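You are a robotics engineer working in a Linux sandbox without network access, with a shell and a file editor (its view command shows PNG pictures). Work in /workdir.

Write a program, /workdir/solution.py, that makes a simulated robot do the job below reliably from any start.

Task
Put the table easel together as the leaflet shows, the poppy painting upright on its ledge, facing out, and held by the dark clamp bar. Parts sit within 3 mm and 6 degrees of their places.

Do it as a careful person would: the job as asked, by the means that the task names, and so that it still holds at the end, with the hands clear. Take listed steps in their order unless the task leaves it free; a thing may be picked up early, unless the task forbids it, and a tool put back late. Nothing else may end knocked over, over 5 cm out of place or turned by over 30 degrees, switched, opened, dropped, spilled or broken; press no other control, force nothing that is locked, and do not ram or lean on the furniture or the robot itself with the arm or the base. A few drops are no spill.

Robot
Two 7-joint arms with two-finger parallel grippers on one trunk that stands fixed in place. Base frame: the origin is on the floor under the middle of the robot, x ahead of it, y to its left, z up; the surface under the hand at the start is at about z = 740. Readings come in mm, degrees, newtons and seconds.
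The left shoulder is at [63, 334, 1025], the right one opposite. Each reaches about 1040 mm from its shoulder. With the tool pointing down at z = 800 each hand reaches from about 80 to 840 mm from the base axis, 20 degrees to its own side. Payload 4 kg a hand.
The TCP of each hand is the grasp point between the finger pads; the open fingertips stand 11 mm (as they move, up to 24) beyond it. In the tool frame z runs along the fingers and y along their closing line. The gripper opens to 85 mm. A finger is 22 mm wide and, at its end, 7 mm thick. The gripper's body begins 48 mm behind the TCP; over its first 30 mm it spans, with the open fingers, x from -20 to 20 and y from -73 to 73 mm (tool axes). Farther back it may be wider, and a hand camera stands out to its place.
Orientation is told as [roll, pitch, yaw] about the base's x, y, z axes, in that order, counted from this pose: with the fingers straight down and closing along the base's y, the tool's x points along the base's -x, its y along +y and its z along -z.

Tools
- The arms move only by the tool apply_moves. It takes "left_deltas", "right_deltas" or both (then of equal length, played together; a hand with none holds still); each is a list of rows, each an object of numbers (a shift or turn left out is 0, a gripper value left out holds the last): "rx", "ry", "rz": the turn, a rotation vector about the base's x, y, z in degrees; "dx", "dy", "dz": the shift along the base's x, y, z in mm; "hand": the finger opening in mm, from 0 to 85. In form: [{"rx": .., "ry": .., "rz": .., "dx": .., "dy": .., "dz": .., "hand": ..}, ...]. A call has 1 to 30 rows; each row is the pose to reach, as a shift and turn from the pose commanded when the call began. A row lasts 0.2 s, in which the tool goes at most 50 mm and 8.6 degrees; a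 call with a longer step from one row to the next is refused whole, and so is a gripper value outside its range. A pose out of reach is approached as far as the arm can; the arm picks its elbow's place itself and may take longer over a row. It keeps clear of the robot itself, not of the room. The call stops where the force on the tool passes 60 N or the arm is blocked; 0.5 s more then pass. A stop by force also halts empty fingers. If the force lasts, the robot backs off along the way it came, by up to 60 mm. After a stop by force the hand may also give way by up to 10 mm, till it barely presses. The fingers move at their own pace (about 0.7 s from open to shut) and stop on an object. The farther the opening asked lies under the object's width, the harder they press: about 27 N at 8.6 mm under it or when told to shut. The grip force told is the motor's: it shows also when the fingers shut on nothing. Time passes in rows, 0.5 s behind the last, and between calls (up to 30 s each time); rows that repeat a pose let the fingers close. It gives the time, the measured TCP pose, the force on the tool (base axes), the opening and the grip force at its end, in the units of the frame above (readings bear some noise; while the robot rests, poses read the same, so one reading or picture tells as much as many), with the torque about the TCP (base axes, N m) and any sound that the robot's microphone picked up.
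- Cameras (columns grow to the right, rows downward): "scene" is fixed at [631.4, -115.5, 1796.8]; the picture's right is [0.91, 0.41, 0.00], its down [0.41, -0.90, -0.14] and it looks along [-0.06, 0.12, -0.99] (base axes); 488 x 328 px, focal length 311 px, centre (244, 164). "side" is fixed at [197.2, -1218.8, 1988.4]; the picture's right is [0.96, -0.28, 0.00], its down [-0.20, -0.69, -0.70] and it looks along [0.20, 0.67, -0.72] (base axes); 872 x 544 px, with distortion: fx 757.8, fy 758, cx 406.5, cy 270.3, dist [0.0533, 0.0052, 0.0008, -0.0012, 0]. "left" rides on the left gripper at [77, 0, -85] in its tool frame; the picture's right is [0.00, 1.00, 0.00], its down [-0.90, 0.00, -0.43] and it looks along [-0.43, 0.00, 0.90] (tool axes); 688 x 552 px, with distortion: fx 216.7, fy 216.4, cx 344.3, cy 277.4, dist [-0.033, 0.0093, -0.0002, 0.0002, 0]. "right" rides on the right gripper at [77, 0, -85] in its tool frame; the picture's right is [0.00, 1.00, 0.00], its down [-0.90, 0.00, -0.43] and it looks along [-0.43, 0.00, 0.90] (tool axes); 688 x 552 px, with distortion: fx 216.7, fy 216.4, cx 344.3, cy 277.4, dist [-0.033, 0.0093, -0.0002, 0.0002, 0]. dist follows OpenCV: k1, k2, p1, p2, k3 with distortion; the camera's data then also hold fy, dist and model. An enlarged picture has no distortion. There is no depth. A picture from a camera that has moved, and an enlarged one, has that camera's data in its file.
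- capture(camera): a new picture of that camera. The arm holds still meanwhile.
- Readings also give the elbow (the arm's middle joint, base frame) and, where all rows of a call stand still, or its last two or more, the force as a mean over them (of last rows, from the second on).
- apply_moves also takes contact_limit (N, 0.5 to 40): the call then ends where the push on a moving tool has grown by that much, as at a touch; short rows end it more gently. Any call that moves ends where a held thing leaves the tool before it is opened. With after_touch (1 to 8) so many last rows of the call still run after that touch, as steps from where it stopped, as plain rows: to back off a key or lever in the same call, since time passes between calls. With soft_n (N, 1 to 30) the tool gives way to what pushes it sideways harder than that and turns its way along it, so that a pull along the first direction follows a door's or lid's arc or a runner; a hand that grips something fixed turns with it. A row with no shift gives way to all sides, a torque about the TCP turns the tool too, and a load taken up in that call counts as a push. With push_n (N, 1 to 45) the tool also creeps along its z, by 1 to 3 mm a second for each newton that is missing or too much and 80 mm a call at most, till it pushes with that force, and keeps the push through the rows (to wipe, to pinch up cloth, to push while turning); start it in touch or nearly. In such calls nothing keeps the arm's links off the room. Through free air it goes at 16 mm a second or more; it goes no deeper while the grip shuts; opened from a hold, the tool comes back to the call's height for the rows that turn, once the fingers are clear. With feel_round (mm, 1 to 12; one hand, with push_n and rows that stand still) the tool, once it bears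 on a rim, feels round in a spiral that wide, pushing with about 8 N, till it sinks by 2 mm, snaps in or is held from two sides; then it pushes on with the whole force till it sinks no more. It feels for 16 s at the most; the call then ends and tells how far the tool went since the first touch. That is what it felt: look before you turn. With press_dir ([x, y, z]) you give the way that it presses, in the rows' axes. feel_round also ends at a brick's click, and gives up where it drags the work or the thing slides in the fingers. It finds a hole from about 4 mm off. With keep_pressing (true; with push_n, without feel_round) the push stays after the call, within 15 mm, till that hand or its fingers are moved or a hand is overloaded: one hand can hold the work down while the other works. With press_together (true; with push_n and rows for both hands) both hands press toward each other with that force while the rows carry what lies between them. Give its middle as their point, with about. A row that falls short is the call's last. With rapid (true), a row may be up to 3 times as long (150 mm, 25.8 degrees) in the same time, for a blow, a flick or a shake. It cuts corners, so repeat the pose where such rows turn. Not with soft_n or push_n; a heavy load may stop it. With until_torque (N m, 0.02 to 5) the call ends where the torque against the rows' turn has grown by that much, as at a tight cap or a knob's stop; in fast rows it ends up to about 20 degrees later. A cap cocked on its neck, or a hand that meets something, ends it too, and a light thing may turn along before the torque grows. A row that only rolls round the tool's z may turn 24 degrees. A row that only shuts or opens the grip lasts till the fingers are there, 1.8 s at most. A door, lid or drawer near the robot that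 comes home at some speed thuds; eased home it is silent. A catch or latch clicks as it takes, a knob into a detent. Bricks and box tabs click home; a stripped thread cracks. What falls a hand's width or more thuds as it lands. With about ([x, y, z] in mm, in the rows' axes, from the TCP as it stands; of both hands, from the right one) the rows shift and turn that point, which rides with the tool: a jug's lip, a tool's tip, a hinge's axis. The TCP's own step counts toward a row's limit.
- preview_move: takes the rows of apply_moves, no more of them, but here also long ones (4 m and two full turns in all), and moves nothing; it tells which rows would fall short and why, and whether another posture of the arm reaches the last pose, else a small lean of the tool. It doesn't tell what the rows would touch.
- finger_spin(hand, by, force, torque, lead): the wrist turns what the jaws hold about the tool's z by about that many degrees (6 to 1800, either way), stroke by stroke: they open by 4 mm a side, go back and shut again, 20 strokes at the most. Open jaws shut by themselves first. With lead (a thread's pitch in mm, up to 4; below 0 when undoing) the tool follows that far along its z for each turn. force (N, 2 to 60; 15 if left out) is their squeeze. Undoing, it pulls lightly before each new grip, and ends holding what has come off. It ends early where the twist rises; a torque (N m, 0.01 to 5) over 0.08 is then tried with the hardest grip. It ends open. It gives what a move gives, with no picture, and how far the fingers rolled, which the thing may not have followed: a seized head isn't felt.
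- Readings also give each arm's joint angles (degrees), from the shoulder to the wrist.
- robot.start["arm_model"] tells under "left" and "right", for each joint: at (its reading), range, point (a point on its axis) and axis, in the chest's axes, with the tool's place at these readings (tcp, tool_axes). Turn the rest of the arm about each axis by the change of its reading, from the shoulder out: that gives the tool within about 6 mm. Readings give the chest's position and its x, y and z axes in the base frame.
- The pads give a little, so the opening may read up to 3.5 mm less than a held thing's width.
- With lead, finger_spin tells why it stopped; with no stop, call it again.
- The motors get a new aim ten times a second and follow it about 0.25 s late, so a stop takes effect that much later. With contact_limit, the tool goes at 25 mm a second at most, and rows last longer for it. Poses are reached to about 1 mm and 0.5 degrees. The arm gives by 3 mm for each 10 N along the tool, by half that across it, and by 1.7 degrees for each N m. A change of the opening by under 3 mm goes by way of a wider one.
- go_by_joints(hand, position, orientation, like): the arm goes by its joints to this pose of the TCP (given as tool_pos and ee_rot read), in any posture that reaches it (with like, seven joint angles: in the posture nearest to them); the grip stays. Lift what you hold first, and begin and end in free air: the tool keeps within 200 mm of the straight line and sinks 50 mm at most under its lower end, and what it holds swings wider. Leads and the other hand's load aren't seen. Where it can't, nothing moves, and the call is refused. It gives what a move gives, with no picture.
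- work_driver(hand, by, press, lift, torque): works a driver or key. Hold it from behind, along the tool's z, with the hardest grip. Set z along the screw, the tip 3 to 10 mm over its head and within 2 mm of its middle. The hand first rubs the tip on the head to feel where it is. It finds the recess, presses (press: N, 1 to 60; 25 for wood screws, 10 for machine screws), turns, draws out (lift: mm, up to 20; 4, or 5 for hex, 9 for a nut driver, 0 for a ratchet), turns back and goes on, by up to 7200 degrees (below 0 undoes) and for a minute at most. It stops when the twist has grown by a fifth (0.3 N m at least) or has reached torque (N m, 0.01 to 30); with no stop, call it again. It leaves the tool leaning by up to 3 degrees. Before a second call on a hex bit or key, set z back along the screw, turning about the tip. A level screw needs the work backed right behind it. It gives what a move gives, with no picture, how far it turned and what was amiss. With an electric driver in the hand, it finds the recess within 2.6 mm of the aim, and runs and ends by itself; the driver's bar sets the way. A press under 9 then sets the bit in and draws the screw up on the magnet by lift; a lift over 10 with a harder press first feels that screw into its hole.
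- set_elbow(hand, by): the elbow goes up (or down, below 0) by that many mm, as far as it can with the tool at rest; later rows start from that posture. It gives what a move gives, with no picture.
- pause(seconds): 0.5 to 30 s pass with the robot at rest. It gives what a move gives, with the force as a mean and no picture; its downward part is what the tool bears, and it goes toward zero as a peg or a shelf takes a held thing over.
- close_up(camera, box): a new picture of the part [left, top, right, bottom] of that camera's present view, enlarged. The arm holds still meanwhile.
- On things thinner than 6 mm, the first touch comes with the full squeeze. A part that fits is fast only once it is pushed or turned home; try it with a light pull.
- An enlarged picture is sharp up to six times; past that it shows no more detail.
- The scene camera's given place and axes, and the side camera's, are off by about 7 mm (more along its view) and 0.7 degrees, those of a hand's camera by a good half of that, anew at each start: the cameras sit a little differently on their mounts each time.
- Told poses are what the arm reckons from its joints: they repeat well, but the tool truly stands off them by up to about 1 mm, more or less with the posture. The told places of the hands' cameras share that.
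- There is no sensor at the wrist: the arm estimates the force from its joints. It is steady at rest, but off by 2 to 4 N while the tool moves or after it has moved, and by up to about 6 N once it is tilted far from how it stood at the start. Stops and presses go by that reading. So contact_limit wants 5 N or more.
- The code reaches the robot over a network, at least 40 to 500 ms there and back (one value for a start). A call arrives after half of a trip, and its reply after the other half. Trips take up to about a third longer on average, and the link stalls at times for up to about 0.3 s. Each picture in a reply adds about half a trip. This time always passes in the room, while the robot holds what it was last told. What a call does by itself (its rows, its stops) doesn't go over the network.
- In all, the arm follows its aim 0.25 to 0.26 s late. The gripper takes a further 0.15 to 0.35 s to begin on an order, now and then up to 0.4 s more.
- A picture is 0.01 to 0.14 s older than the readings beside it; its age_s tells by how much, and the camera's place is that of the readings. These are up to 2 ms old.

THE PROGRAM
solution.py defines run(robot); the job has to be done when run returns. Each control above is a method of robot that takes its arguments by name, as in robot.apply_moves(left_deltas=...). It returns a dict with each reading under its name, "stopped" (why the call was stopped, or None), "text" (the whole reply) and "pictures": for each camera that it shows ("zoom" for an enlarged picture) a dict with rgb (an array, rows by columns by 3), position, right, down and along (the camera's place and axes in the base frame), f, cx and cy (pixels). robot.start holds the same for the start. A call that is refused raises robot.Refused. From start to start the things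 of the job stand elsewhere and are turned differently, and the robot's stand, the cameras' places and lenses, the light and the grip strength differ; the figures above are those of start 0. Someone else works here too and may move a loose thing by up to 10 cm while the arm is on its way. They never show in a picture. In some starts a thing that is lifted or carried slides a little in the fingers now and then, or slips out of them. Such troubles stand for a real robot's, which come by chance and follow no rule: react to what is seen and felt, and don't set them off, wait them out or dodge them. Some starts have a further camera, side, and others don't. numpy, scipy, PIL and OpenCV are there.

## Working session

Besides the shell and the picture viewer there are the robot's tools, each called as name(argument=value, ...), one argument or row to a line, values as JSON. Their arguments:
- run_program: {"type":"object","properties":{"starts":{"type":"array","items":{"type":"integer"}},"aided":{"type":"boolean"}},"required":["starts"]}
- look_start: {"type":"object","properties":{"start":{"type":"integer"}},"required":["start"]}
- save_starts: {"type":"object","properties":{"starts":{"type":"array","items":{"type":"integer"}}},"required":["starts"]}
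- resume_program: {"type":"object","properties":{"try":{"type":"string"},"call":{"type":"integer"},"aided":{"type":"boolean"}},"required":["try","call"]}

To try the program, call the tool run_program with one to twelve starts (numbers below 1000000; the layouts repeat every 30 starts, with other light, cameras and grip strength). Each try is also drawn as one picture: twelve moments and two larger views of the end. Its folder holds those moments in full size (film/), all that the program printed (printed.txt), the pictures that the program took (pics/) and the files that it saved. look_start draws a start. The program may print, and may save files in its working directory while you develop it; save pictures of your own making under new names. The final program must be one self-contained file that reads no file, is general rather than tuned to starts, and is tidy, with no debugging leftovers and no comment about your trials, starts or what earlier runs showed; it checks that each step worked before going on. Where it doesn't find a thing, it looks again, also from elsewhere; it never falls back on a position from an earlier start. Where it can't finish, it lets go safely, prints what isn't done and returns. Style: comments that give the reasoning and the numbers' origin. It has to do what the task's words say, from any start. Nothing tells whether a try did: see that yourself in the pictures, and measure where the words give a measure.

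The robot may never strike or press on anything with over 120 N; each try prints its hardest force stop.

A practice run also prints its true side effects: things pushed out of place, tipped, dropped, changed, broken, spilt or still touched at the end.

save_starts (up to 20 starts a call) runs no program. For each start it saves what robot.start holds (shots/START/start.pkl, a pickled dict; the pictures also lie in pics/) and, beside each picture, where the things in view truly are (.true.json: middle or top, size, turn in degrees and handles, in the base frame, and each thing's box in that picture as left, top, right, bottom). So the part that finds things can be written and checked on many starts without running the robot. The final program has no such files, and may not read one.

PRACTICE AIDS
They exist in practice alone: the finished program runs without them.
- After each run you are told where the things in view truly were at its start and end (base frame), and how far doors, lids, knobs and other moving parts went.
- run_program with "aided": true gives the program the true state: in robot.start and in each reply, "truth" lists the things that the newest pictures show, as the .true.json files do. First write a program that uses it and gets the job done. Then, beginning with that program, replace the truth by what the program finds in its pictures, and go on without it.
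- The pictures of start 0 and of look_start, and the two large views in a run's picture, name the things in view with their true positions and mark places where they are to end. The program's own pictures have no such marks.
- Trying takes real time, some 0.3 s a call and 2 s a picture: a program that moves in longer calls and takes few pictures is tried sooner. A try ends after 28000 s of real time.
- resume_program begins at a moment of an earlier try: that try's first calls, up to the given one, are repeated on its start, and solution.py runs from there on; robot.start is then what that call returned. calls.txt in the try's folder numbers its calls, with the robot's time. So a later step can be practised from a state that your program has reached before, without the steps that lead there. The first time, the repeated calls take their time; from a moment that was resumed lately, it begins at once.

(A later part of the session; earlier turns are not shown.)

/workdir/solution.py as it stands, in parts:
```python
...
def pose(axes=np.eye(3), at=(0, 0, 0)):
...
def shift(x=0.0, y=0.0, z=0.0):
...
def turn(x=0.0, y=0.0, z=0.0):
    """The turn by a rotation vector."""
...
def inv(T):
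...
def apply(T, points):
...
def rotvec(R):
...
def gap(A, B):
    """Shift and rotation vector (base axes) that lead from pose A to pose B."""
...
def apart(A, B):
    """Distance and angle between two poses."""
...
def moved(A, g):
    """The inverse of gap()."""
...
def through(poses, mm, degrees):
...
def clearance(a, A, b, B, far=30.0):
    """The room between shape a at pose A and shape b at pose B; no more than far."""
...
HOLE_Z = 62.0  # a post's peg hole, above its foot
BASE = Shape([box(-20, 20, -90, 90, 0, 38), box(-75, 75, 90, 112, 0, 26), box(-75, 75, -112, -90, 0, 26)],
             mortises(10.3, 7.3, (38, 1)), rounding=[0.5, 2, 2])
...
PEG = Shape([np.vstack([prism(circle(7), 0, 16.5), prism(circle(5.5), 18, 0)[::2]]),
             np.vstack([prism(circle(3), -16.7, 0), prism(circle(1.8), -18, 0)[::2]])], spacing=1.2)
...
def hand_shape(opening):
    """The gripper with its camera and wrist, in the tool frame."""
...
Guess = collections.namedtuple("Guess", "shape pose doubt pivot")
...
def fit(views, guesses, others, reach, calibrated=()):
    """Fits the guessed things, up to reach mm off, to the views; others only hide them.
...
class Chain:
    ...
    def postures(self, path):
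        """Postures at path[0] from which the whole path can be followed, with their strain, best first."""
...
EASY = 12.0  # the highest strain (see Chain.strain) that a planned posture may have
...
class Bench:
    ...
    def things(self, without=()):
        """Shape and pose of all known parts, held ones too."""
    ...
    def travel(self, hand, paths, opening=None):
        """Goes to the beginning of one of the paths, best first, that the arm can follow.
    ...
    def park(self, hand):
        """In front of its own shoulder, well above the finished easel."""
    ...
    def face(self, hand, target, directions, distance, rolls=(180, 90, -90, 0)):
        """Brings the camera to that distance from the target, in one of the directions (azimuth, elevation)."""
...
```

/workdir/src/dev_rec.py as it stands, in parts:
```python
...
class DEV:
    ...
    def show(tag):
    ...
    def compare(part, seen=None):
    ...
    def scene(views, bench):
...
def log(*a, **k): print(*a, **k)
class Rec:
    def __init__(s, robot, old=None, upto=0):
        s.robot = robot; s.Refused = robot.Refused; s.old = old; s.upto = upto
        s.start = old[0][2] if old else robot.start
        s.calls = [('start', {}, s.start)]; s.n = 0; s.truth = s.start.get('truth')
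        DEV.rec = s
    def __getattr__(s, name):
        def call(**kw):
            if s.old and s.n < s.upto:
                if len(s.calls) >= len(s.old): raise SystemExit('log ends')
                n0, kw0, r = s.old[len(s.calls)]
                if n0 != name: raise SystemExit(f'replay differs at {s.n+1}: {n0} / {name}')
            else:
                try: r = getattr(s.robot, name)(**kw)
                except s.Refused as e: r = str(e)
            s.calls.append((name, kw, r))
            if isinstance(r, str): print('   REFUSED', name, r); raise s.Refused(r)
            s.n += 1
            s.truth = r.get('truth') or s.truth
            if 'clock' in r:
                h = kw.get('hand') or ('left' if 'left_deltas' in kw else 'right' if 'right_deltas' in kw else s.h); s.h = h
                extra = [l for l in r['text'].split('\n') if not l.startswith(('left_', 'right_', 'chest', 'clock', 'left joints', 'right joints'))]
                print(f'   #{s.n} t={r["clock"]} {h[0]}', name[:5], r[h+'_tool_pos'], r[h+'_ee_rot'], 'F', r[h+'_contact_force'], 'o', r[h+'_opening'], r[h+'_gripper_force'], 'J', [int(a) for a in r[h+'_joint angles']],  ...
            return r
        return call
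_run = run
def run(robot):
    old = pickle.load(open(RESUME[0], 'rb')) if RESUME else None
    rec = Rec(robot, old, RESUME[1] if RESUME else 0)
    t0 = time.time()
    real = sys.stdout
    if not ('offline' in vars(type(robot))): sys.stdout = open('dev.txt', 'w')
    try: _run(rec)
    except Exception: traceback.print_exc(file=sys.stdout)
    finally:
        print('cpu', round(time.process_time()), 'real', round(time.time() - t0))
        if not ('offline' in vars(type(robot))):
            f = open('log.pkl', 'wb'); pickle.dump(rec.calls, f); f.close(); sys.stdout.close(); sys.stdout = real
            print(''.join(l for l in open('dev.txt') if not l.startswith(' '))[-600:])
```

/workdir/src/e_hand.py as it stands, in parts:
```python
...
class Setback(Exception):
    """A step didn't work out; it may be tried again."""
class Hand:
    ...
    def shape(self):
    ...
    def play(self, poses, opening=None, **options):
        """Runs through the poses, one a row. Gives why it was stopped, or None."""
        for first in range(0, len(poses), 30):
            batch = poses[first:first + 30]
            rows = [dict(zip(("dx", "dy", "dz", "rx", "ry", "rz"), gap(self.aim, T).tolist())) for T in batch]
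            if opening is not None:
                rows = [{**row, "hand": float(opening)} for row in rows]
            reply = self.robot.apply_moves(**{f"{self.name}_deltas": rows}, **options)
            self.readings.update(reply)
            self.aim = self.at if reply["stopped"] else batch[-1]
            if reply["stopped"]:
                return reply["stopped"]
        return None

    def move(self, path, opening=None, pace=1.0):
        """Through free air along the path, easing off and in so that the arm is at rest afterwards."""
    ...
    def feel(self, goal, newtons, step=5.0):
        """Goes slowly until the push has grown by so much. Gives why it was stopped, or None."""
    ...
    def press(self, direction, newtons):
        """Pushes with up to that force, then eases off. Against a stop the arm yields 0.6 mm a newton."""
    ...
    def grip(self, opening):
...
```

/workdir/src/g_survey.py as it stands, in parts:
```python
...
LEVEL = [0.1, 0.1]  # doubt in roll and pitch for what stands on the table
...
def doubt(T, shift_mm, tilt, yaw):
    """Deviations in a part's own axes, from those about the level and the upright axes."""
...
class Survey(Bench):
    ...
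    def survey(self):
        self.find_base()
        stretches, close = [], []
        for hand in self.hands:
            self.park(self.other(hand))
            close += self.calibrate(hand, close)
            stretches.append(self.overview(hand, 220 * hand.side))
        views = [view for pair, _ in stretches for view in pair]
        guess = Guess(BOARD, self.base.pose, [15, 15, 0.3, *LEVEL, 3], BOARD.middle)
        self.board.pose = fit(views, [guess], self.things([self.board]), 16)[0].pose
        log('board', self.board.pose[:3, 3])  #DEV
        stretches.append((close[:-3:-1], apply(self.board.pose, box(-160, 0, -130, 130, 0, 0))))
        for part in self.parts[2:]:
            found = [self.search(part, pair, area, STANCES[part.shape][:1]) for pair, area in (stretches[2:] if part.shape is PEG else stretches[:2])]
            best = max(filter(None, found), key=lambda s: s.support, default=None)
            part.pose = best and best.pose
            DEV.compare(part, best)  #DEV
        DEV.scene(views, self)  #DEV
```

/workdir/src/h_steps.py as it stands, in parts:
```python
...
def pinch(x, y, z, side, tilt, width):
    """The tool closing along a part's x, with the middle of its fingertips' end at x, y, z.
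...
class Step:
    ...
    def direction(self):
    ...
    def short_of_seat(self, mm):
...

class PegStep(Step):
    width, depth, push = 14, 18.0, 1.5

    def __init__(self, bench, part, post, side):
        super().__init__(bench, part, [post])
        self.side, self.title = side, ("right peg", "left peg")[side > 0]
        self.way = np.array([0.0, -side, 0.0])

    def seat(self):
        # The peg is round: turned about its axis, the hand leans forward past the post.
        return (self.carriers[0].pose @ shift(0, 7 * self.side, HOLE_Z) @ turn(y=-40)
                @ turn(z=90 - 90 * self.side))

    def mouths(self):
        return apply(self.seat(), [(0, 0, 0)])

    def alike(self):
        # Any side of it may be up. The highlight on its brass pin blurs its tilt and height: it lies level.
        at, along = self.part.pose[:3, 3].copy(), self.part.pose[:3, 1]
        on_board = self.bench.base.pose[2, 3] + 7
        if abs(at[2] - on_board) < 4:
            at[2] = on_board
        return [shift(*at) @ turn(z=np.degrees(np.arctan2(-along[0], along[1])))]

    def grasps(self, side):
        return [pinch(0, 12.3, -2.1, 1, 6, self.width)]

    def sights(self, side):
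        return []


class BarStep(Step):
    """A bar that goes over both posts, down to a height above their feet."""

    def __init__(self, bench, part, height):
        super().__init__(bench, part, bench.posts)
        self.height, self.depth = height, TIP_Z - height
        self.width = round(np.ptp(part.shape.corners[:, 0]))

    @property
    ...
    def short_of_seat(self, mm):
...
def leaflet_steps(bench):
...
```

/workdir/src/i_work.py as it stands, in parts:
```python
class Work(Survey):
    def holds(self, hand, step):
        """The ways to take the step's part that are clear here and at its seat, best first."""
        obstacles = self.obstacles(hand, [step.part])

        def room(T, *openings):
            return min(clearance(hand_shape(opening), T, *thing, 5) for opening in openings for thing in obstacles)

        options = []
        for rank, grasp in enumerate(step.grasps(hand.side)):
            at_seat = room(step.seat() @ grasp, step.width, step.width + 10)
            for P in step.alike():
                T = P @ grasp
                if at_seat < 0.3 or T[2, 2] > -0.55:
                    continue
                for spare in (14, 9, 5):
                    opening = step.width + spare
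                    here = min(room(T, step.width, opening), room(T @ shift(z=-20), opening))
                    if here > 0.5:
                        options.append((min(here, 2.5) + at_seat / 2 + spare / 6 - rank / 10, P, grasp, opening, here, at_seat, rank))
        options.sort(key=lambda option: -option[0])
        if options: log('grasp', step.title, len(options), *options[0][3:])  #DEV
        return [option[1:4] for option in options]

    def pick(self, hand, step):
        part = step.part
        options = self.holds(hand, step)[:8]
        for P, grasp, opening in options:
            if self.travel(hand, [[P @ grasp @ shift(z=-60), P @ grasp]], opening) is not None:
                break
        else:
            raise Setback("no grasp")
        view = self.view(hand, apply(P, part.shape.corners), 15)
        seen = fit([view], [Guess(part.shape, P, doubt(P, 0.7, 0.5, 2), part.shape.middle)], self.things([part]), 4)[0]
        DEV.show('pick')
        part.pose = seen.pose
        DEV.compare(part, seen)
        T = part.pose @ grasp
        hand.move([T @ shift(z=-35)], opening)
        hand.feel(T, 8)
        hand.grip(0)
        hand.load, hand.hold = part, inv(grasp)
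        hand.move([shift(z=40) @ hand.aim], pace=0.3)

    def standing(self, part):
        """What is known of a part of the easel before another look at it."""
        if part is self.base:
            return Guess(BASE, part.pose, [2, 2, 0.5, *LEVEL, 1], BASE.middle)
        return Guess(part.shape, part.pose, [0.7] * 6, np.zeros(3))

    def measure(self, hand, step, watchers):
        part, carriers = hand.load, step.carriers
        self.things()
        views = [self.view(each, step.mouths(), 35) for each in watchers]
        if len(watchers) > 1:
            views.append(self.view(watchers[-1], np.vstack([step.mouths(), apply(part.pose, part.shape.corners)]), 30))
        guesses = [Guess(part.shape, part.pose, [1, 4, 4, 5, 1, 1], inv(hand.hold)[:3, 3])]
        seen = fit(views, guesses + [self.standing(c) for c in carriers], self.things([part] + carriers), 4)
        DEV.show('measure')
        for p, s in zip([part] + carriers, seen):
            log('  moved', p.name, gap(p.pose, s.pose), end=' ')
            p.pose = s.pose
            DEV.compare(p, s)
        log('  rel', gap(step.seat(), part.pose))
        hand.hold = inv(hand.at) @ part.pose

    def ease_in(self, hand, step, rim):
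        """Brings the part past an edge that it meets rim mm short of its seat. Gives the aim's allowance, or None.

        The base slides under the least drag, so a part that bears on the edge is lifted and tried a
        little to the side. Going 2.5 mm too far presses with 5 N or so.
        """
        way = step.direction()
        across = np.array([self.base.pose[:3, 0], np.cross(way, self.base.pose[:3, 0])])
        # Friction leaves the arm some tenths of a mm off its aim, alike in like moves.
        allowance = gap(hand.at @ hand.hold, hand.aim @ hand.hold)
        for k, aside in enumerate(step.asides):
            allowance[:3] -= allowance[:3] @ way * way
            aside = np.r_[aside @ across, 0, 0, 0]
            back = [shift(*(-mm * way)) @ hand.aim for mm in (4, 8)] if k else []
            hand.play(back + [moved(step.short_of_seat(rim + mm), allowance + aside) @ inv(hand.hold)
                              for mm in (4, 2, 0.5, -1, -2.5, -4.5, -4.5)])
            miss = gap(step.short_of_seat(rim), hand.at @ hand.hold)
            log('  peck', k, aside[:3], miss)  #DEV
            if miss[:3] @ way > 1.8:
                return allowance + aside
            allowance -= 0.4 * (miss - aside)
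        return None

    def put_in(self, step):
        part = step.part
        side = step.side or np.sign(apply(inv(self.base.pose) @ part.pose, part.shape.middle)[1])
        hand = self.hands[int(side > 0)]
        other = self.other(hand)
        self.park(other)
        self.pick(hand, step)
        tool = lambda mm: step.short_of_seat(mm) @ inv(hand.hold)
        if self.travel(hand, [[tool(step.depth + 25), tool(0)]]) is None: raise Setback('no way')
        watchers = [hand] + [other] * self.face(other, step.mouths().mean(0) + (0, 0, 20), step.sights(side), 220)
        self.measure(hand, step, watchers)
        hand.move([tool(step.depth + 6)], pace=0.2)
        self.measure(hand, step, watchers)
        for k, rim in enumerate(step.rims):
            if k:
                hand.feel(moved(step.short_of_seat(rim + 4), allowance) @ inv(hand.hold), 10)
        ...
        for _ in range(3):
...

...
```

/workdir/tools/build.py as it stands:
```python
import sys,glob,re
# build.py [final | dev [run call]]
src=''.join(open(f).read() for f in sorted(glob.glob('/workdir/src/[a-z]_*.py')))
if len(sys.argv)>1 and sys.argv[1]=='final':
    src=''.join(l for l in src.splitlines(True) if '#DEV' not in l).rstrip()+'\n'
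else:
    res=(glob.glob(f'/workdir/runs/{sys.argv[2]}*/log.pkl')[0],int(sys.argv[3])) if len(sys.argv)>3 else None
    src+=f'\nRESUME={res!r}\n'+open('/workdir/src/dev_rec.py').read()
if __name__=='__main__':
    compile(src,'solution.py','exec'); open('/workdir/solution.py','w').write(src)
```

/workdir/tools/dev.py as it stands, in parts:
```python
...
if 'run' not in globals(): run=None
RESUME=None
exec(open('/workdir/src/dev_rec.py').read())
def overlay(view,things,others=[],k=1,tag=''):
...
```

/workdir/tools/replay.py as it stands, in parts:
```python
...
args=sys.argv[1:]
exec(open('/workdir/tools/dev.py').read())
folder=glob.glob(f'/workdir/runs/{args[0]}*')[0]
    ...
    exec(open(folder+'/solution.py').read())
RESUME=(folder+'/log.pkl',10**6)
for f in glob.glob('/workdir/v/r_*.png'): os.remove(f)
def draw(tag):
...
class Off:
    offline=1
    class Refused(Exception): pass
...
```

```bash
cd /workdir && python3 - <<'E'
import re
s=open('src/e_hand.py').read()
s=s.replace('''        """Runs through the poses, one a row. Gives why it was stopped, or None."""
''','''        """Runs through the poses, one a row if that isn't too long. Gives why it was stopped, or None."""
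        poses = through([self.aim] + poses, 48, 8.3)
''')
open('src/e_hand.py','w').write(s)

s=open('src/h_steps.py').read()
i=s.index('class PegStep'); j=s.index('class BarStep')
s=s[:i]+'''class PegStep(Step):
    width, depth, push = 14, 18.0, 4.0
    asides = 2.5 * Step.asides  # its round tip finds the hole from 1.5 mm off
    leans = (-25, 25)  # the peg is round: turned about its axis, the hand leans past the post

    def __init__(self, bench, part, post, side):
        super().__init__(bench, part, [post, bench.base])
        self.side, self.title = side, ("right peg", "left peg")[side > 0]
        self.way = np.array([0.0, -side, 0.0])

    @property
    def rims(self):
        return [self.depth - 5]  # a tip that catches is 2 mm in, and the post gives by 3 mm

    def seat(self):
        return self.carriers[0].pose @ shift(0, 7 * self.side, HOLE_Z) @ turn(z=90 - 90 * self.side)

    def mouths(self):
        return apply(self.seat(), [(0, 0, 0)])

    def alike(self):
        # Any side of it may be up. The highlight on its brass pin blurs its tilt and height: it lies level.
        at, along = self.part.pose[:3, 3].copy(), self.part.pose[:3, 1]
        on_board = self.bench.board.pose[2, 3] + 7
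        if abs(at[2] - on_board) < 4:
            at[2] = on_board
        level = shift(*at) @ turn(z=np.degrees(np.arctan2(-along[0], along[1])))
        return [level @ turn(y=-lean) for lean in self.leans]

    def grasps(self, side):
        return [turn(y=lean) @ pinch(0, 12.3, -1.0, 1, 13, self.width) for lean in self.leans]

    def sights(self, side):
        return [(180 + 15 * side, 20), (180 + 30 * side, 20), (180 + 40 * side, 30)]


'''+s[j:]
open('src/h_steps.py','w').write(s)

open('src/i_work.py','w').write('''class Work(Survey):
    def holds(self, hand, step):
        """The ways to take the step's part that are clear here and at its seat, best first."""
        obstacles = self.obstacles(hand, [step.part])

        def room(T, *openings):
            return min(clearance(hand_shape(opening), T, *thing, 5) for opening in openings for thing in obstacles)

        options = []
        for rank, grasp in enumerate(step.grasps(hand.side)):
            at_seat = room(step.seat() @ grasp, step.width, step.width + 10)
            for P in step.alike():
                T = P @ grasp
                if at_seat < 0.3 or T[2, 2] > -0.55:
                    continue
                for spare in (14, 9, 5):
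                    opening = step.width + spare
                    here = min(room(T, step.width, opening), room(T @ shift(z=-20), opening))
                    if here > 0.5:
                        options.append((min(here, 2.5) + at_seat / 2 + spare / 6 - rank / 10, P, grasp, opening, here, at_seat, rank))
        options.sort(key=lambda option: -option[0])
        if options: log('grasp', step.title, len(options), *options[0][3:])  #DEV
        return [option[1:4] for option in options]

    def pick(self, hand, step):
        part = step.part
        for P, grasp, opening in self.holds(hand, step):
            strains = hand.chain.postures([step.short_of_seat(mm) @ grasp for mm in (step.depth + 25, 0)])[1]
            if not len(strains) or strains[0] > EASY:
                continue
            if self.travel(hand, [[P @ grasp @ shift(z=-60), P @ grasp]], opening) is not None:
                break
        else:
            raise Setback("no grasp")
        view = self.view(hand, apply(P, part.shape.corners), 15)
        seen = fit([view], [Guess(part.shape, P, doubt(P, 0.7, 0.5, 2), part.shape.middle)], self.things([part]), 4)[0]
        DEV.show('pick')
        part.pose = seen.pose
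        part.pose = min(step.alike(), key=lambda Q: sum(apart(P, Q)))
        DEV.compare(part, seen)
        T = part.pose @ grasp
        hand.move([T @ shift(z=-35)], opening)
        hand.feel(T, 8)
        hand.grip(0)
        hand.load, hand.hold = part, inv(grasp)
        hand.move([shift(z=40) @ hand.aim], pace=0.3)

    def standing(self, part):
        """What is known of a part of the easel before another look at it."""
        if part is self.base:
            return Guess(BASE, part.pose, [2, 2, 0.1, *LEVEL, 1], BASE.middle)
        return Guess(part.shape, part.pose, [1, 1, 0.1, 0.7, 0.7, 1], np.zeros(3))

    def settle(self):
        """The base stands level on the board, and what is fitted goes with it."""
        x, y = self.base.pose[:2, 3]
        self.base.pose = shift(x, y, self.board.pose[2, 3]) @ turn(z=rotvec(self.base.pose[:3, :3])[2])
        for step in self.steps:
            if step.part.fitted:
                step.part.pose = step.seat()

    def measure(self, hand, step, watchers):
        part, carriers = hand.load, step.carriers
        self.things()
        views = [self.view(each, step.mouths(), 35) for each in watchers]
        if len(watchers) > 1:
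            views.append(self.view(watchers[-1], np.vstack([step.mouths(), apply(part.pose, part.shape.corners)]), 70))
        guesses = [Guess(part.shape, part.pose, [1, 4, 4, 5, 1, 1], inv(hand.hold)[:3, 3])]
        seen = fit(views, guesses + [self.standing(c) for c in carriers], self.things([part] + carriers), 4)
        DEV.show('measure')
        for p, s in zip([part] + carriers, seen):
            log('  moved', p.name, gap(p.pose, s.pose), end=' ')
            p.pose = s.pose
            DEV.compare(p, s)
        log('  rel', gap(step.seat(), part.pose))
        hand.hold = inv(hand.at) @ part.pose

    def steady(self, hand):
        """Holds the base by the foot on the hand's side: pushed sideways, it slides at 2 N."""
        foot = self.base.pose @ shift(y=101 * hand.side) @ turn(z=90)
        obstacles = self.obstacles(hand)
        grips = [foot @ pinch(0, 58 * end, 12, end, tilt, 22) for end in (1, -1) for tilt in (15, 0)]
        grips = [T for T in grips if min(clearance(hand_shape(45), T, *thing) for thing in obstacles) > 4]
        k = self.travel(hand, [[T @ shift(z=-50), T] for T in grips], 45)
        if k is not None:
            hand.move([grips[k]], pace=0.3)
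            hand.grip(0)

    def ease_in(self, hand, step, rim):
        """Brings the part past an edge that it meets rim mm short of its seat. Gives the aim's allowance, or None.

        The base slides under the least drag, so a part that bears on the edge is lifted and tried a
        little to the side. Going 2.5 mm too far presses with 5 N or so.
        """
        way = step.direction()
        across = np.array([self.base.pose[:3, 0], np.cross(way, self.base.pose[:3, 0])])
        # Friction leaves the arm some tenths of a mm off its aim, alike in like moves.
        allowance = gap(hand.at @ hand.hold, hand.aim @ hand.hold)
        for k, aside in enumerate(step.asides):
            allowance[:3] -= allowance[:3] @ way * way
            aside = np.r_[aside @ across, 0, 0, 0]
            back = [shift(*(-mm * way)) @ hand.aim for mm in (4, 8)] if k else []
            hand.play(back + [moved(step.short_of_seat(rim + mm), allowance + aside) @ inv(hand.hold)
                              for mm in (4, 2, 0.5, -1, -2.5, -4.5, -4.5)])
            miss = gap(step.short_of_seat(rim), hand.at @ hand.hold)
            log('  peck', k, aside[:3], miss)  #DEV
            if miss[:3] @ way > 1.8:
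                return allowance + aside
            allowance -= 0.4 * (miss - aside)
        return None

    def put_in(self, step):
        part = step.part
        side = step.side or np.sign(apply(inv(self.base.pose) @ part.pose, part.shape.middle)[1])
        hand = self.hands[int(side > 0)]
        other = self.other(hand)
        self.park(other)
        self.pick(hand, step)
        tool = lambda mm: step.short_of_seat(mm) @ inv(hand.hold)
        if self.travel(hand, [[tool(step.depth + 25), tool(0)]]) is None: raise Setback('no way')
        watchers = [hand] + [other] * self.face(other, step.mouths().mean(0) + (0, 0, 20), step.sights(side), 220)
        self.measure(hand, step, watchers)
        hand.move([tool(step.depth + 6)], pace=0.2)
        self.measure(hand, step, watchers)
        if part.shape is PEG:
            self.steady(other)
        for k, rim in enumerate(step.rims):
            if k:
                hand.feel(moved(step.short_of_seat(rim + 4), allowance) @ inv(hand.hold), 10)
            allowance = self.ease_in(hand, step, rim)
            if allowance is None: raise Setback('caught')
        way = step.direction()
        for _ in range(3):
            if gap(hand.at @ hand.hold, step.seat())[:3] @ way > 2:
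                hand.feel(moved(step.short_of_seat(-1), allowance) @ inv(hand.hold), 10)
        self.things(); log('rel', gap(step.seat(), part.pose))
        hand.press(way, step.push)
        self.measure(hand, step, watchers)
        if abs(gap(step.seat(), part.pose)[:3] @ way) > 3: raise Setback('not in')
        hand.grip(step.width + 10)
        hand.load = None
        hand.move([hand.aim @ shift(z=-60)], pace=0.4)
        if part.shape is PEG:
            other.grip(45)
            other.move([other.aim @ shift(z=-50)], pace=0.4)
            self.face(other, step.mouths().mean(0) + (0, 0, 20), step.sights(side), 220)
        around = [self.base] + [c for c in step.carriers if c is not self.base]
        views = [self.view(each, apply(step.seat(), part.shape.corners), 60) for each in watchers]
        guesses = [Guess(part.shape, step.seat(), [2] * 6, np.zeros(3))] + [self.standing(c) for c in around]
        seen = fit(views, guesses, self.things([part] + around), 4)
        DEV.show('verify')
        for p, s in zip([part] + around, seen):
            p.pose = s.pose
            DEV.compare(p, s)
        log('DONE', step.title, DEV.rec.n, gap(step.seat(), part.pose))
        part.fitted = True
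        self.settle()


def run(robot):
    w = Work(robot)
    w.survey()
    w.steps = leaflet_steps(w)
    for step in w.steps:
        if not step.part.fitted:
            w.put_in(step)
''')
s=open('src/g_survey.py').read()
s=s.replace('''        DEV.scene(views, self)  #DEV
''','''        DEV.scene(views, self)  #DEV
        for left, right in (self.posts, self.pegs):
            if left.pose[1, 3] < right.pose[1, 3]:
                left.pose, right.pose = right.pose, left.pose
''')
open('src/g_survey.py','w').write(s)

s=open('src/dev_rec.py').read()
i=s.index('class Rec:')
s=s[:i]+'''class Rec:
    def __init__(s, robot, old=None):
        s.robot = robot; s.Refused = robot.Refused; s.old = old
        s.start = old['calls'][0][2] if old else robot.start
        s.n = 0; s.states = {}; s.state = old['state'] if old else None; s.h = 'left'
        if RESUME and not old:
            s.state = pickle.load(open(RESUME[0] + '/states.pkl', 'rb'))[RESUME[1]]
            s.start = {**s.state['start'], **{k: v for k, v in s.start.items() if k not in ('pictures', 'arm_model')}}
        if s.state: s.n = s.state['n']; s.states[s.n] = s.state
        s.calls = [('start', {}, s.start)]; s.truth = s.start.get('truth')
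        DEV.rec = s
    def __getattr__(s, name):
        def call(**kw):
            if s.old:
                if len(s.calls) >= len(s.old['calls']): raise SystemExit('log ends')
                n0, kw0, r = s.old['calls'][len(s.calls)]
                if n0 != name: raise SystemExit(f'replay differs at {s.n+1}: {n0} / {name}')
            else:
                try: r = getattr(s.robot, name)(**kw)
                except s.Refused as e: r = str(e)
            s.calls.append((name, kw, r))
            if isinstance(r, str): print('   REFUSED', name, r); raise s.Refused(r)
            s.n += 1
            s.truth = r.get('truth') or s.truth
            if 'clock' in r:
                h = kw.get('hand') or ('left' if 'left_deltas' in kw else 'right' if 'right_deltas' in kw else s.h); s.h = h
                extra = [l for l in r['text'].split('\\n') if not l.startswith(('left_', 'right_', 'chest', 'clock', 'left joints', 'right joints'))]
                print(f'   #{s.n} t={r["clock"]} {h[0]}', name[:5], r[h+'_tool_pos'], r[h+'_ee_rot'], 'F', r[h+'_contact_force'], 'o', r[h+'_opening'], r[h+'_gripper_force'], 'J', [int(a) for a in r[h+'_joint angles']], {k: v for k, v in kw.items() if k in ('contact_limit', 'push_n', 'soft_n')} or '', *extra)
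            return r
        return call
def _checkpoint(w):
    start = {**DEV.rec.start, **w.hands[0].readings, 'pictures': {k: DEV.rec.start['pictures'][k] for k in ('left', 'right')}}
    DEV.rec.states[DEV.rec.n] = dict(n=DEV.rec.n, start=start, parts=[(None if p.pose is None else p.pose.copy(), p.fitted) for p in w.parts],
        hands=[(h.mount, h.aim, h.load and w.parts.index(h.load), h.hold) for h in w.hands])
    print('CHECKPOINT', DEV.rec.n, 'cpu', round(time.process_time()))
_survey, _put_in = Work.survey, Work.put_in
def _dev_survey(w):
    st = DEV.rec.state
    if not st:
        _survey(w); _checkpoint(w); return
    for p, (T, f) in zip(w.parts, st['parts']): p.pose, p.fitted = T, f
    for h, (m, a, l, hold) in zip(w.hands, st['hands']): h.mount, h.aim, h.load, h.hold = m, a, l and w.parts[l], hold
def _dev_put_in(w, step):
    _put_in(w, step); _checkpoint(w)
    if STOP and step.title.startswith(STOP): raise SystemExit
Work.survey, Work.put_in = _dev_survey, _dev_put_in
_run = run
def run(robot):
    offline = 'offline' in vars(type(robot))
    rec = Rec(robot, robot.offline if offline else None)
    t0 = time.time()
    real = sys.stdout
    if not offline: sys.stdout = open('dev.txt', 'w')
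    try: _run(rec)
    except SystemExit as e: print(e)
    except Exception: traceback.print_exc(file=sys.stdout)
    finally:
        print('cpu', round(time.process_time()), 'real', round(time.time() - t0))
        if not offline:
            for name, data in (('log.pkl', dict(calls=rec.calls, state=rec.state)), ('states.pkl', rec.states)):
                with open(name, 'wb') as f: pickle.dump(data, f)
            sys.stdout.close(); sys.stdout = real
            print(''.join(l for l in open('dev.txt') if not l.startswith(' '))[-200:])
'''
open('src/dev_rec.py','w').write(s)
open('tools/build.py','w').write('''import sys,glob,re,os
# [STOP=title] build.py [final | dev [run call]]
src=''.join(open(f).read() for f in sorted(glob.glob('/workdir/src/[a-z]_*.py')))
if len(sys.argv)>1 and sys.argv[1]=='final':
    src=''.join(l for l in src.splitlines(True) if '#DEV' not in l).rstrip()+'\\n'
else:
    res=(glob.glob(f'/workdir/runs/{sys.argv[2]}*')[0],int(sys.argv[3])) if len(sys.argv)>3 else None
    if os.environ.get('EXTRA'): src+=open(os.environ['EXTRA']).read()
    src+=f'\\nRESUME={res!r}\\nSTOP={os.environ.get("STOP")!r}\\n'+open('/workdir/src/dev_rec.py').read()
if __name__=='__main__':
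    compile(src,'solution.py','exec'); open('/workdir/solution.py','w').write(src)
''')
s=open('tools/dev.py').read().replace('RESUME=None','RESUME=STOP=None'); open('tools/dev.py','w').write(s)
s=open('tools/replay.py').read().replace("RESUME=(folder+'/log.pkl',10**6)\n","").replace("offline=1","offline=pickle.load(open(folder+'/log.pkl','rb'))"); open('tools/replay.py','w').write(s)
E
python3 tools/build.py dev; df -h /workdir | tail -1; du -sh runs
```

```text
/dev/vda        252G  2.5G   79G   3% /
830M	runs
```

run_program(
  starts=[0],
  aided=true,
)

```text
start 0: the program ran to its end; ended at 163 s after 57 calls; force stops 0; side effects: none; picture: runs/021_start0/film.png
truly, at the start (base frame, mm): easel post middle [470.0, 219.0, 763.0], turned 89.0 degrees; easel peg middle [465.0, 16.0, 755.0], turned -164.0 degrees; easel post middle [470.0, -289.0, 763.0], turned 91.0 degrees; easel peg middle [465.0, -86.0, 755.0], turned -164.0 degrees; easel ledge middle [542.0, 220.0, 770.0], turned -90.0 degrees; poppy painting middle [615.0, -275.0, 808.0], turned -90.0 degrees; dark clamp bar middle [674.0, 299.0, 762.0], turned 18.0 degrees; easel top rail middle [530.0, -285.0, 763.0], turned -90.0 degrees; easel base middle [575.0, -35.0, 767.0], turned -90.0 degrees; table easel drawing board middle [570.0, -35.0, 751.0], turned -90.0 degrees; table easel leaflet middle [890.0, -113.0, 873.0], turned -78.0 degrees
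truly, at the end (base frame, mm): easel post middle [575.0, 25.0, 881.0], turned 90.0 degrees; easel peg middle [465.0, 16.0, 755.0], turned -164.0 degrees; easel post middle [470.0, -289.0, 763.0], turned 95.0 degrees; easel peg middle [465.0, -86.0, 755.0], turned -164.0 degrees; easel ledge middle [542.0, 220.0, 770.0], turned -90.0 degrees; poppy painting middle [615.0, -275.0, 808.0], turned -90.0 degrees; dark clamp bar middle [674.0, 299.0, 762.0], turned 18.0 degrees; easel top rail middle [530.0, -285.0, 763.0], turned -90.0 degrees; easel base middle [575.0, -35.0, 767.0], turned -90.0 degrees; table easel drawing board middle [570.0, -35.0, 751.0], turned -90.0 degrees; table easel leaflet middle [890.0, -113.0, 873.0], turned -78.0 degrees
aceback (most recent call last):
<run_path>.Setback: the right arm was stopped: stopped in row 8 (right hand): the held thing left the tool; the commanded pose is now the measured one
cpu 55 real 172
```

```bash
cd /workdir && grep -v '^   ' runs/021*/dev.txt | sed -n '/DONE right post/,$p' | cut -c1-200
```

```text
(no output)
```

```bash
cd /workdir && sed -n '/CHECKPOINT/,$p' runs/021*/dev.txt | cut -c1-230; python3 tools/replay.py 021 pick measure verify > /dev/null; ls v
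```

```text
CHECKPOINT 23 cpu 53
grasp left post 24 34 2.2599511998149246 5 4
   #24 t=99.4 l apply [473.8, 214.8, 829.3] [2.3, 29.7, 91.2] F [0.3, -0.7, 2.0] o 33.9 0.1 J [-16, 38, -15, 109, -31, 41, 117] 
post [470.68 220.7  762.69] [  -2.24 -125.92 -126.47] (1.0, 182) err [ 0.68  1.7  -0.31]
   #26 t=101.4 l apply [472.3, 202.7, 806.8] [2.3, 29.7, 91.2] F [0.7, -1.6, 1.6] o 33.9 0.1 J [-14, 41, -15, 110, -33, 37, 119] 
   #27 t=103.9 l apply [471.2, 184.7, 776.5] [2.3, 29.7, 91.1] F [0.3, -1.2, 1.4] o 33.9 0.1 J [-13, 45, -17, 111, -34, 31, 121] {'contact_limit': 8}
   #28 t=105.9 l apply [471.3, 184.9, 776.6] [2.2, 29.7, 91.1] F [0.1, -1.6, 1.1] o 19.9 26.9 J [-13, 45, -17, 111, -34, 31, 121] 
   #29 t=108.2 l apply [471.3, 185.4, 816.4] [2.2, 29.7, 91.1] F [-0.1, -1.2, 0.6] o 19.9 26.4 J [-12, 39, -16, 110, -33, 37, 117] 
   #30 t=115.3 l apply [539.8, 89.8, 905.9] [45.8, -21.7, -160.9] F [0.1, -0.7, 3.5] o 19.9 27.0 J [0, 40, 0, 97, -60, 60, 12] 
   #31 t=119.5 l apply [575.3, 39.2, 905.1] [0.4, -60.0, -90.4] F [2.2, -0.7, 2.8] o 19.9 27.3 J [4, 48, 2, 92, -73, 67, -43] 
   #32 t=123.9 r apply [399.7, 43.2, 837.5] [-21.9, 0.1, 110.3] F [3.2, -3.9, -0.9] o 85.0 0.0 J [81, 36, 38, 113, -30, 20, -94] 
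  moved post [-0.11  1.16  0.92 -0.13 -0.08 -0.81] post [574.97  26.34 941.05] [-0.13 -0.28 -0.86] (0.99, 118) err [-0.03  1.34  1.05]
  moved base [ 0.47  0.34  0.02 -0.08  0.02  0.07] base [575.66 -34.39 767.28] [-0.07 -0.07  0.12] (0.93, 484) err [0.66 0.61 0.28]
  rel [ 0.04  0.45 59.85 -0.06 -0.22 -0.98]
   #36 t=127.4 l apply [575.3, 38.5, 884.7] [0.4, -60.0, -89.4] F [1.9, -1.3, 2.6] o 19.9 26.3 J [3, 50, 2, 93, -74, 65, -40] 
  moved post [ 0.09 -0.19  0.25  0.08  0.07  0.1 ] post [575.33  25.36 920.9 ] [-0.04 -0.22  0.24] (0.98, 165) err [0.33 0.36 0.9 ]
  moved base [-0.44 -0.06  0.03  0.12  0.01 -0.06] base [575.23 -34.48 767.32] [ 0.04 -0.06  0.06] (0.94, 543) err [0.23 0.52 0.32]
  rel [ 0.64 -0.27 39.54 -0.09 -0.15  0.18]
   #40 t=130.9 l apply [575.6, 38.4, 874.5] [-0.8, -59.7, -88.3] F [1.2, -0.8, 3.3] o 19.9 26.9 J [3, 51, 2, 92, -74, 65, -40] 
  peck 0 [0. 0. 0.] [ 0.    0.13 -4.72  0.2   0.45  0.25]
   #41 t=133.2 l apply [575.7, 38.6, 846.2] [-0.7, -59.8, -88.5] F [0.1, -1.5, 8.0] o 19.9 27.1 J [3, 54, 1, 92, -76, 64, -37] {'contact_limit': 10}
rel [0.13 0.14 1.   0.1  0.4  0.13]
   #42 t=134.9 l apply [575.7, 38.7, 846.2] [-0.6, -59.9, -88.6] F [1.4, -2.3, 5.1] o 19.9 26.7 J [3, 54, 1, 92, -76, 64, -36] {'contact_limit': 6.0} stopped in row 4 (left hand): the force on the tool changed by as much as was as
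  moved post [-0.41 -0.02 -0.65 -0.14  0.27 -0.09] post [576.23  25.8  881.73] [-0.09  0.55  0.08] (0.99, 158) err [0.23 0.8  0.73]
  moved base [ 0.02 -0.29  0.07  0.06  0.01  0.03] base [575.25 -34.79 767.39] [ 0.11 -0.05  0.09] (0.95, 488) err [0.25 0.21 0.39]
  rel [-0.18  0.35  0.23 -0.2   0.6  -0.01]
   #46 t=137.9 l apply [575.7, 38.7, 846.2] [-0.6, -59.9, -88.6] F [1.8, -2.4, 4.0] o 30.0 0.1 J [3, 54, 1, 92, -76, 64, -36] 
   #47 t=140.3 l apply [574.8, 90.7, 876.1] [-0.6, -59.9, -88.6] F [1.1, -2.0, 4.5] o 30.0 0.2 J [-1, 51, 3, 93, -71, 69, -38] 
post [574.84  25.93 882.12] [-0.07 -0.05  0.18] (1.0, 234) err [-0.16  0.93  1.12]
base [575.18 -34.56 767.39] [ 0.06 -0.06  0.11] (0.95, 655) err [0.18 0.44 0.39]
DONE left post 49 [-0.14  0.32  0.67 -0.13  0.02  0.07]
CHECKPOINT 49 cpu 55
   #50 t=145.2 l apply [443.8, 404.0, 1087.9] [0.1, -0.1, -135.0] F [1.3, 0.4, 1.3] o 30.0 0.0 J [4, 10, 19, 87, -3, 82, -29] 
   #51 t=147.5 l apply [443.7, 404.2, 1087.7] [0.1, -0.1, -135.1] F [1.2, 0.1, 0.7] o 84.6 0.1 J [4, 10, 19, 87, -3, 82, -29] 
grasp right post 36 34 2.536821510282966 5 1
   #52 t=154.0 r apply [471.7, -301.3, 818.2] [-2.3, 44.9, -91.7] F [3.9, -0.9, 1.1] o 33.9 0.0 J [-61, 70, -66, 102, 22, 49, 85] 
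post [ 469.99 -289.74  762.86] [   2.17 -126.48  126.24] (1.0, 168) err [-0.01 -0.74 -0.14]
   #54 t=156.0 r apply [471.4, -284.2, 800.4] [-2.4, 44.9, -91.7] F [0.8, -2.6, -0.1] o 33.9 0.2 J [-59, 71, -64, 104, 23, 45, 84] 
   #55 t=158.3 r apply [470.2, -259.4, 775.5] [-2.4, 44.9, -91.7] F [3.9, -2.2, -0.9] o 33.9 0.1 J [-55, 73, -62, 106, 25, 40, 83] {'contact_limit': 8}
   #56 t=160.3 r apply [470.3, -259.5, 775.7] [-2.3, 44.9, -91.7] F [4.8, -1.9, -1.6] o 19.9 26.9 J [-55, 73, -62, 106, 25, 40, 83] 
   #57 t=162.6 r apply [470.4, -260.0, 814.7] [-2.3, 44.9, -91.7] F [-0.4, -0.9, -2.2] o 0.0 20.8 J [-57, 69, -65, 106, 22, 43, 82]  stopped in row 8 (right hand): the held thing left the tool; the commanded pose is now the measur
Traceback (most recent call last):
  File "solution.py", line 1312, in run
    try: _run(rec)
         ~~~~^^^^^
  File "solution.py", line 1231, in run
    w.put_in(step)
    ~~~~~~~~^^^^^^
  File "solution.py", line 1302, in _dev_put_in
    _put_in(w, step); _checkpoint(w)
    ~~~~~~~^^^^^^^^^
  File "solution.py", line 1183, in put_in
    self.pick(hand, step)
    ~~~~~~~~~^^^^^^^^^^^^
  File "solution.py", line 1111, in pick
    hand.move([shift(z=40) @ hand.aim], pace=0.3)
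    ~~~~~~~~~^^^^^^^^^^^^^^^^^^^^^^^^^^^^^^^^^^^^
  File "solution.py", line 616, in move
    raise Setback(f"the {self.name} arm was stopped: {stopped}")
<run_path>.Setback: the right arm was stopped: stopped in row 8 (right hand): the held thing left the tool; the commanded pose is now the measured one
cpu 55 real 172
a.png
b.png
c.png
r_025_pick.png
r_035_measure.png
r_039_measure.png
r_045_measure.png
r_049_verify.png
r_053_pick.png
```

View /workdir/runs/021_start0/film.png

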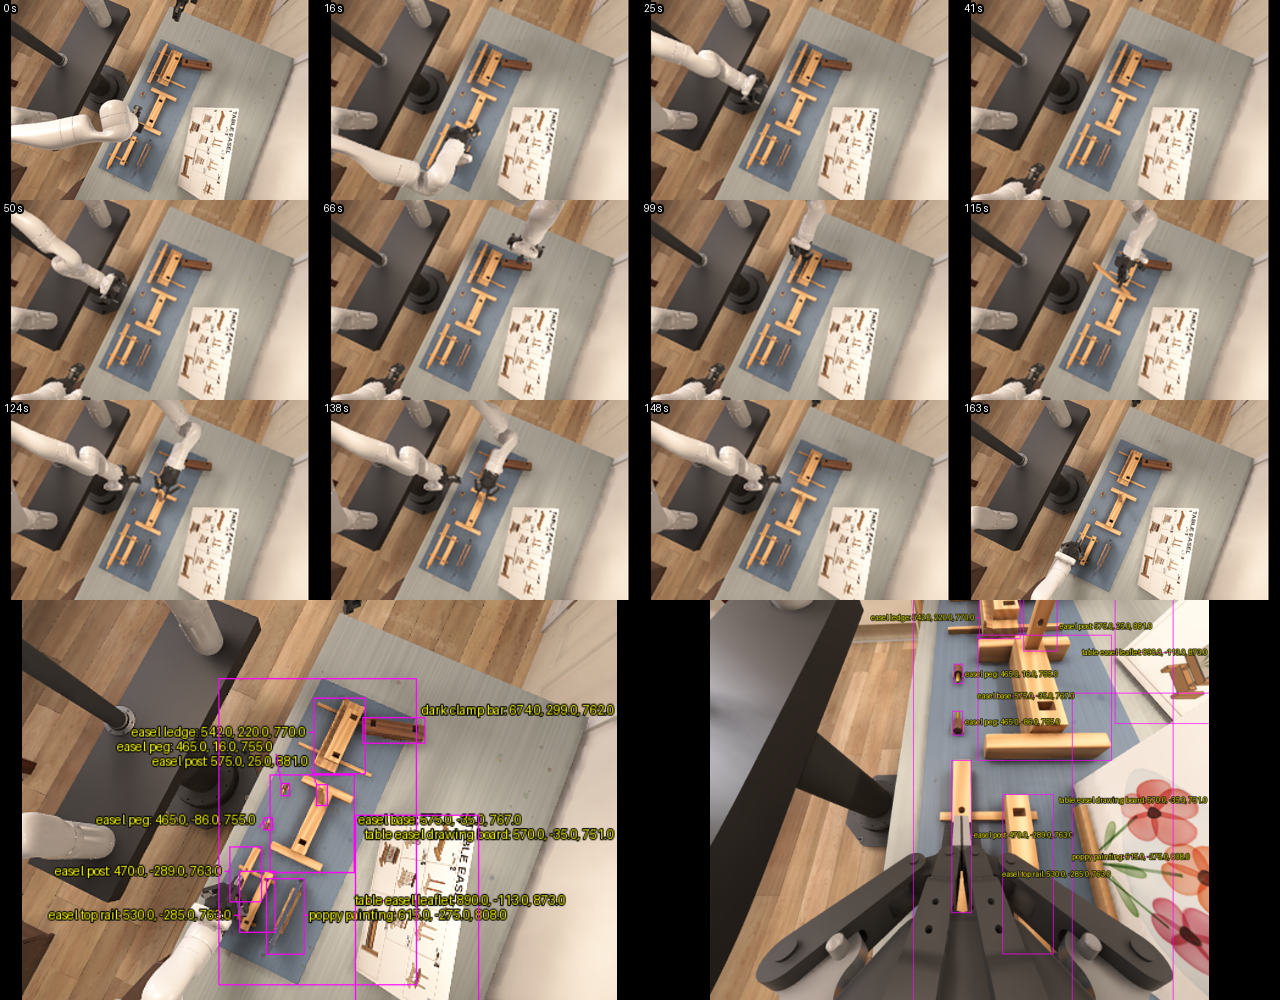

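```bash
cd /workdir && python3 tools/build.py dev 021 49
```

```text
(no output)
```

resume_program(
  try="021_start0",
  call=49,
  aided=true,
)

```text
start 0: the program ran to its end; ended at 162 s after 8 calls; force stops 0; side effects: none; picture: runs/022_start0/film.png
truly, at the start (base frame, mm): easel post middle [470.0, 219.0, 763.0], turned 89.0 degrees; easel peg middle [465.0, 16.0, 755.0], turned -164.0 degrees; easel post middle [470.0, -289.0, 763.0], turned 91.0 degrees; easel peg middle [465.0, -86.0, 755.0], turned -164.0 degrees; easel ledge middle [542.0, 220.0, 770.0], turned -90.0 degrees; poppy painting middle [615.0, -275.0, 808.0], turned -90.0 degrees; dark clamp bar middle [674.0, 299.0, 762.0], turned 18.0 degrees; easel top rail middle [530.0, -285.0, 763.0], turned -90.0 degrees; easel base middle [575.0, -35.0, 767.0], turned -90.0 degrees; table easel drawing board middle [570.0, -35.0, 751.0], turned -90.0 degrees; table easel leaflet middle [890.0, -113.0, 873.0], turned -78.0 degrees
truly, at the end (base frame, mm): easel post middle [575.0, 25.0, 881.0], turned 90.0 degrees; easel peg middle [465.0, 16.0, 755.0], turned -164.0 degrees; easel post middle [470.0, -289.0, 763.0], turned 95.0 degrees; easel peg middle [465.0, -86.0, 755.0], turned -164.0 degrees; easel ledge middle [542.0, 220.0, 770.0], turned -90.0 degrees; poppy painting middle [615.0, -275.0, 808.0], turned -90.0 degrees; dark clamp bar middle [674.0, 299.0, 762.0], turned 18.0 degrees; easel top rail middle [530.0, -285.0, 763.0], turned -90.0 degrees; easel base middle [575.0, -35.0, 767.0], turned -90.0 degrees; table easel drawing board middle [570.0, -35.0, 751.0], turned -90.0 degrees; table easel leaflet middle [890.0, -113.0, 873.0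], turned -78.0 degrees
Traceback (most recent call last):
<run_path>.Setback: the right arm was stopped: stopped in row 8 (right hand): the held thing left the tool; the commanded pose is now the measured one
cpu 1 real 14
```

```bash
cd /workdir && grep -v '^   ' runs/022*/dev.txt | cut -c1-200 | tail -70
```

```text
grasp right post 36 34 2.536821510282966 5 1
post [ 469.75 -289.64  762.9 ] [   2.16 -126.47  126.26] (1.0, 168) err [-0.25 -0.64 -0.1 ]
Traceback (most recent call last):
  File "solution.py", line 1312, in run
  File "solution.py", line 1231, in run
  File "solution.py", line 1302, in _dev_put_in
  File "solution.py", line 1183, in put_in
  File "solution.py", line 1111, in pick
  File "solution.py", line 616, in move
<run_path>.Setback: the right arm was stopped: stopped in row 8 (right hand): the held thing left the tool; the commanded pose is now the measured one
cpu 1 real 14
```

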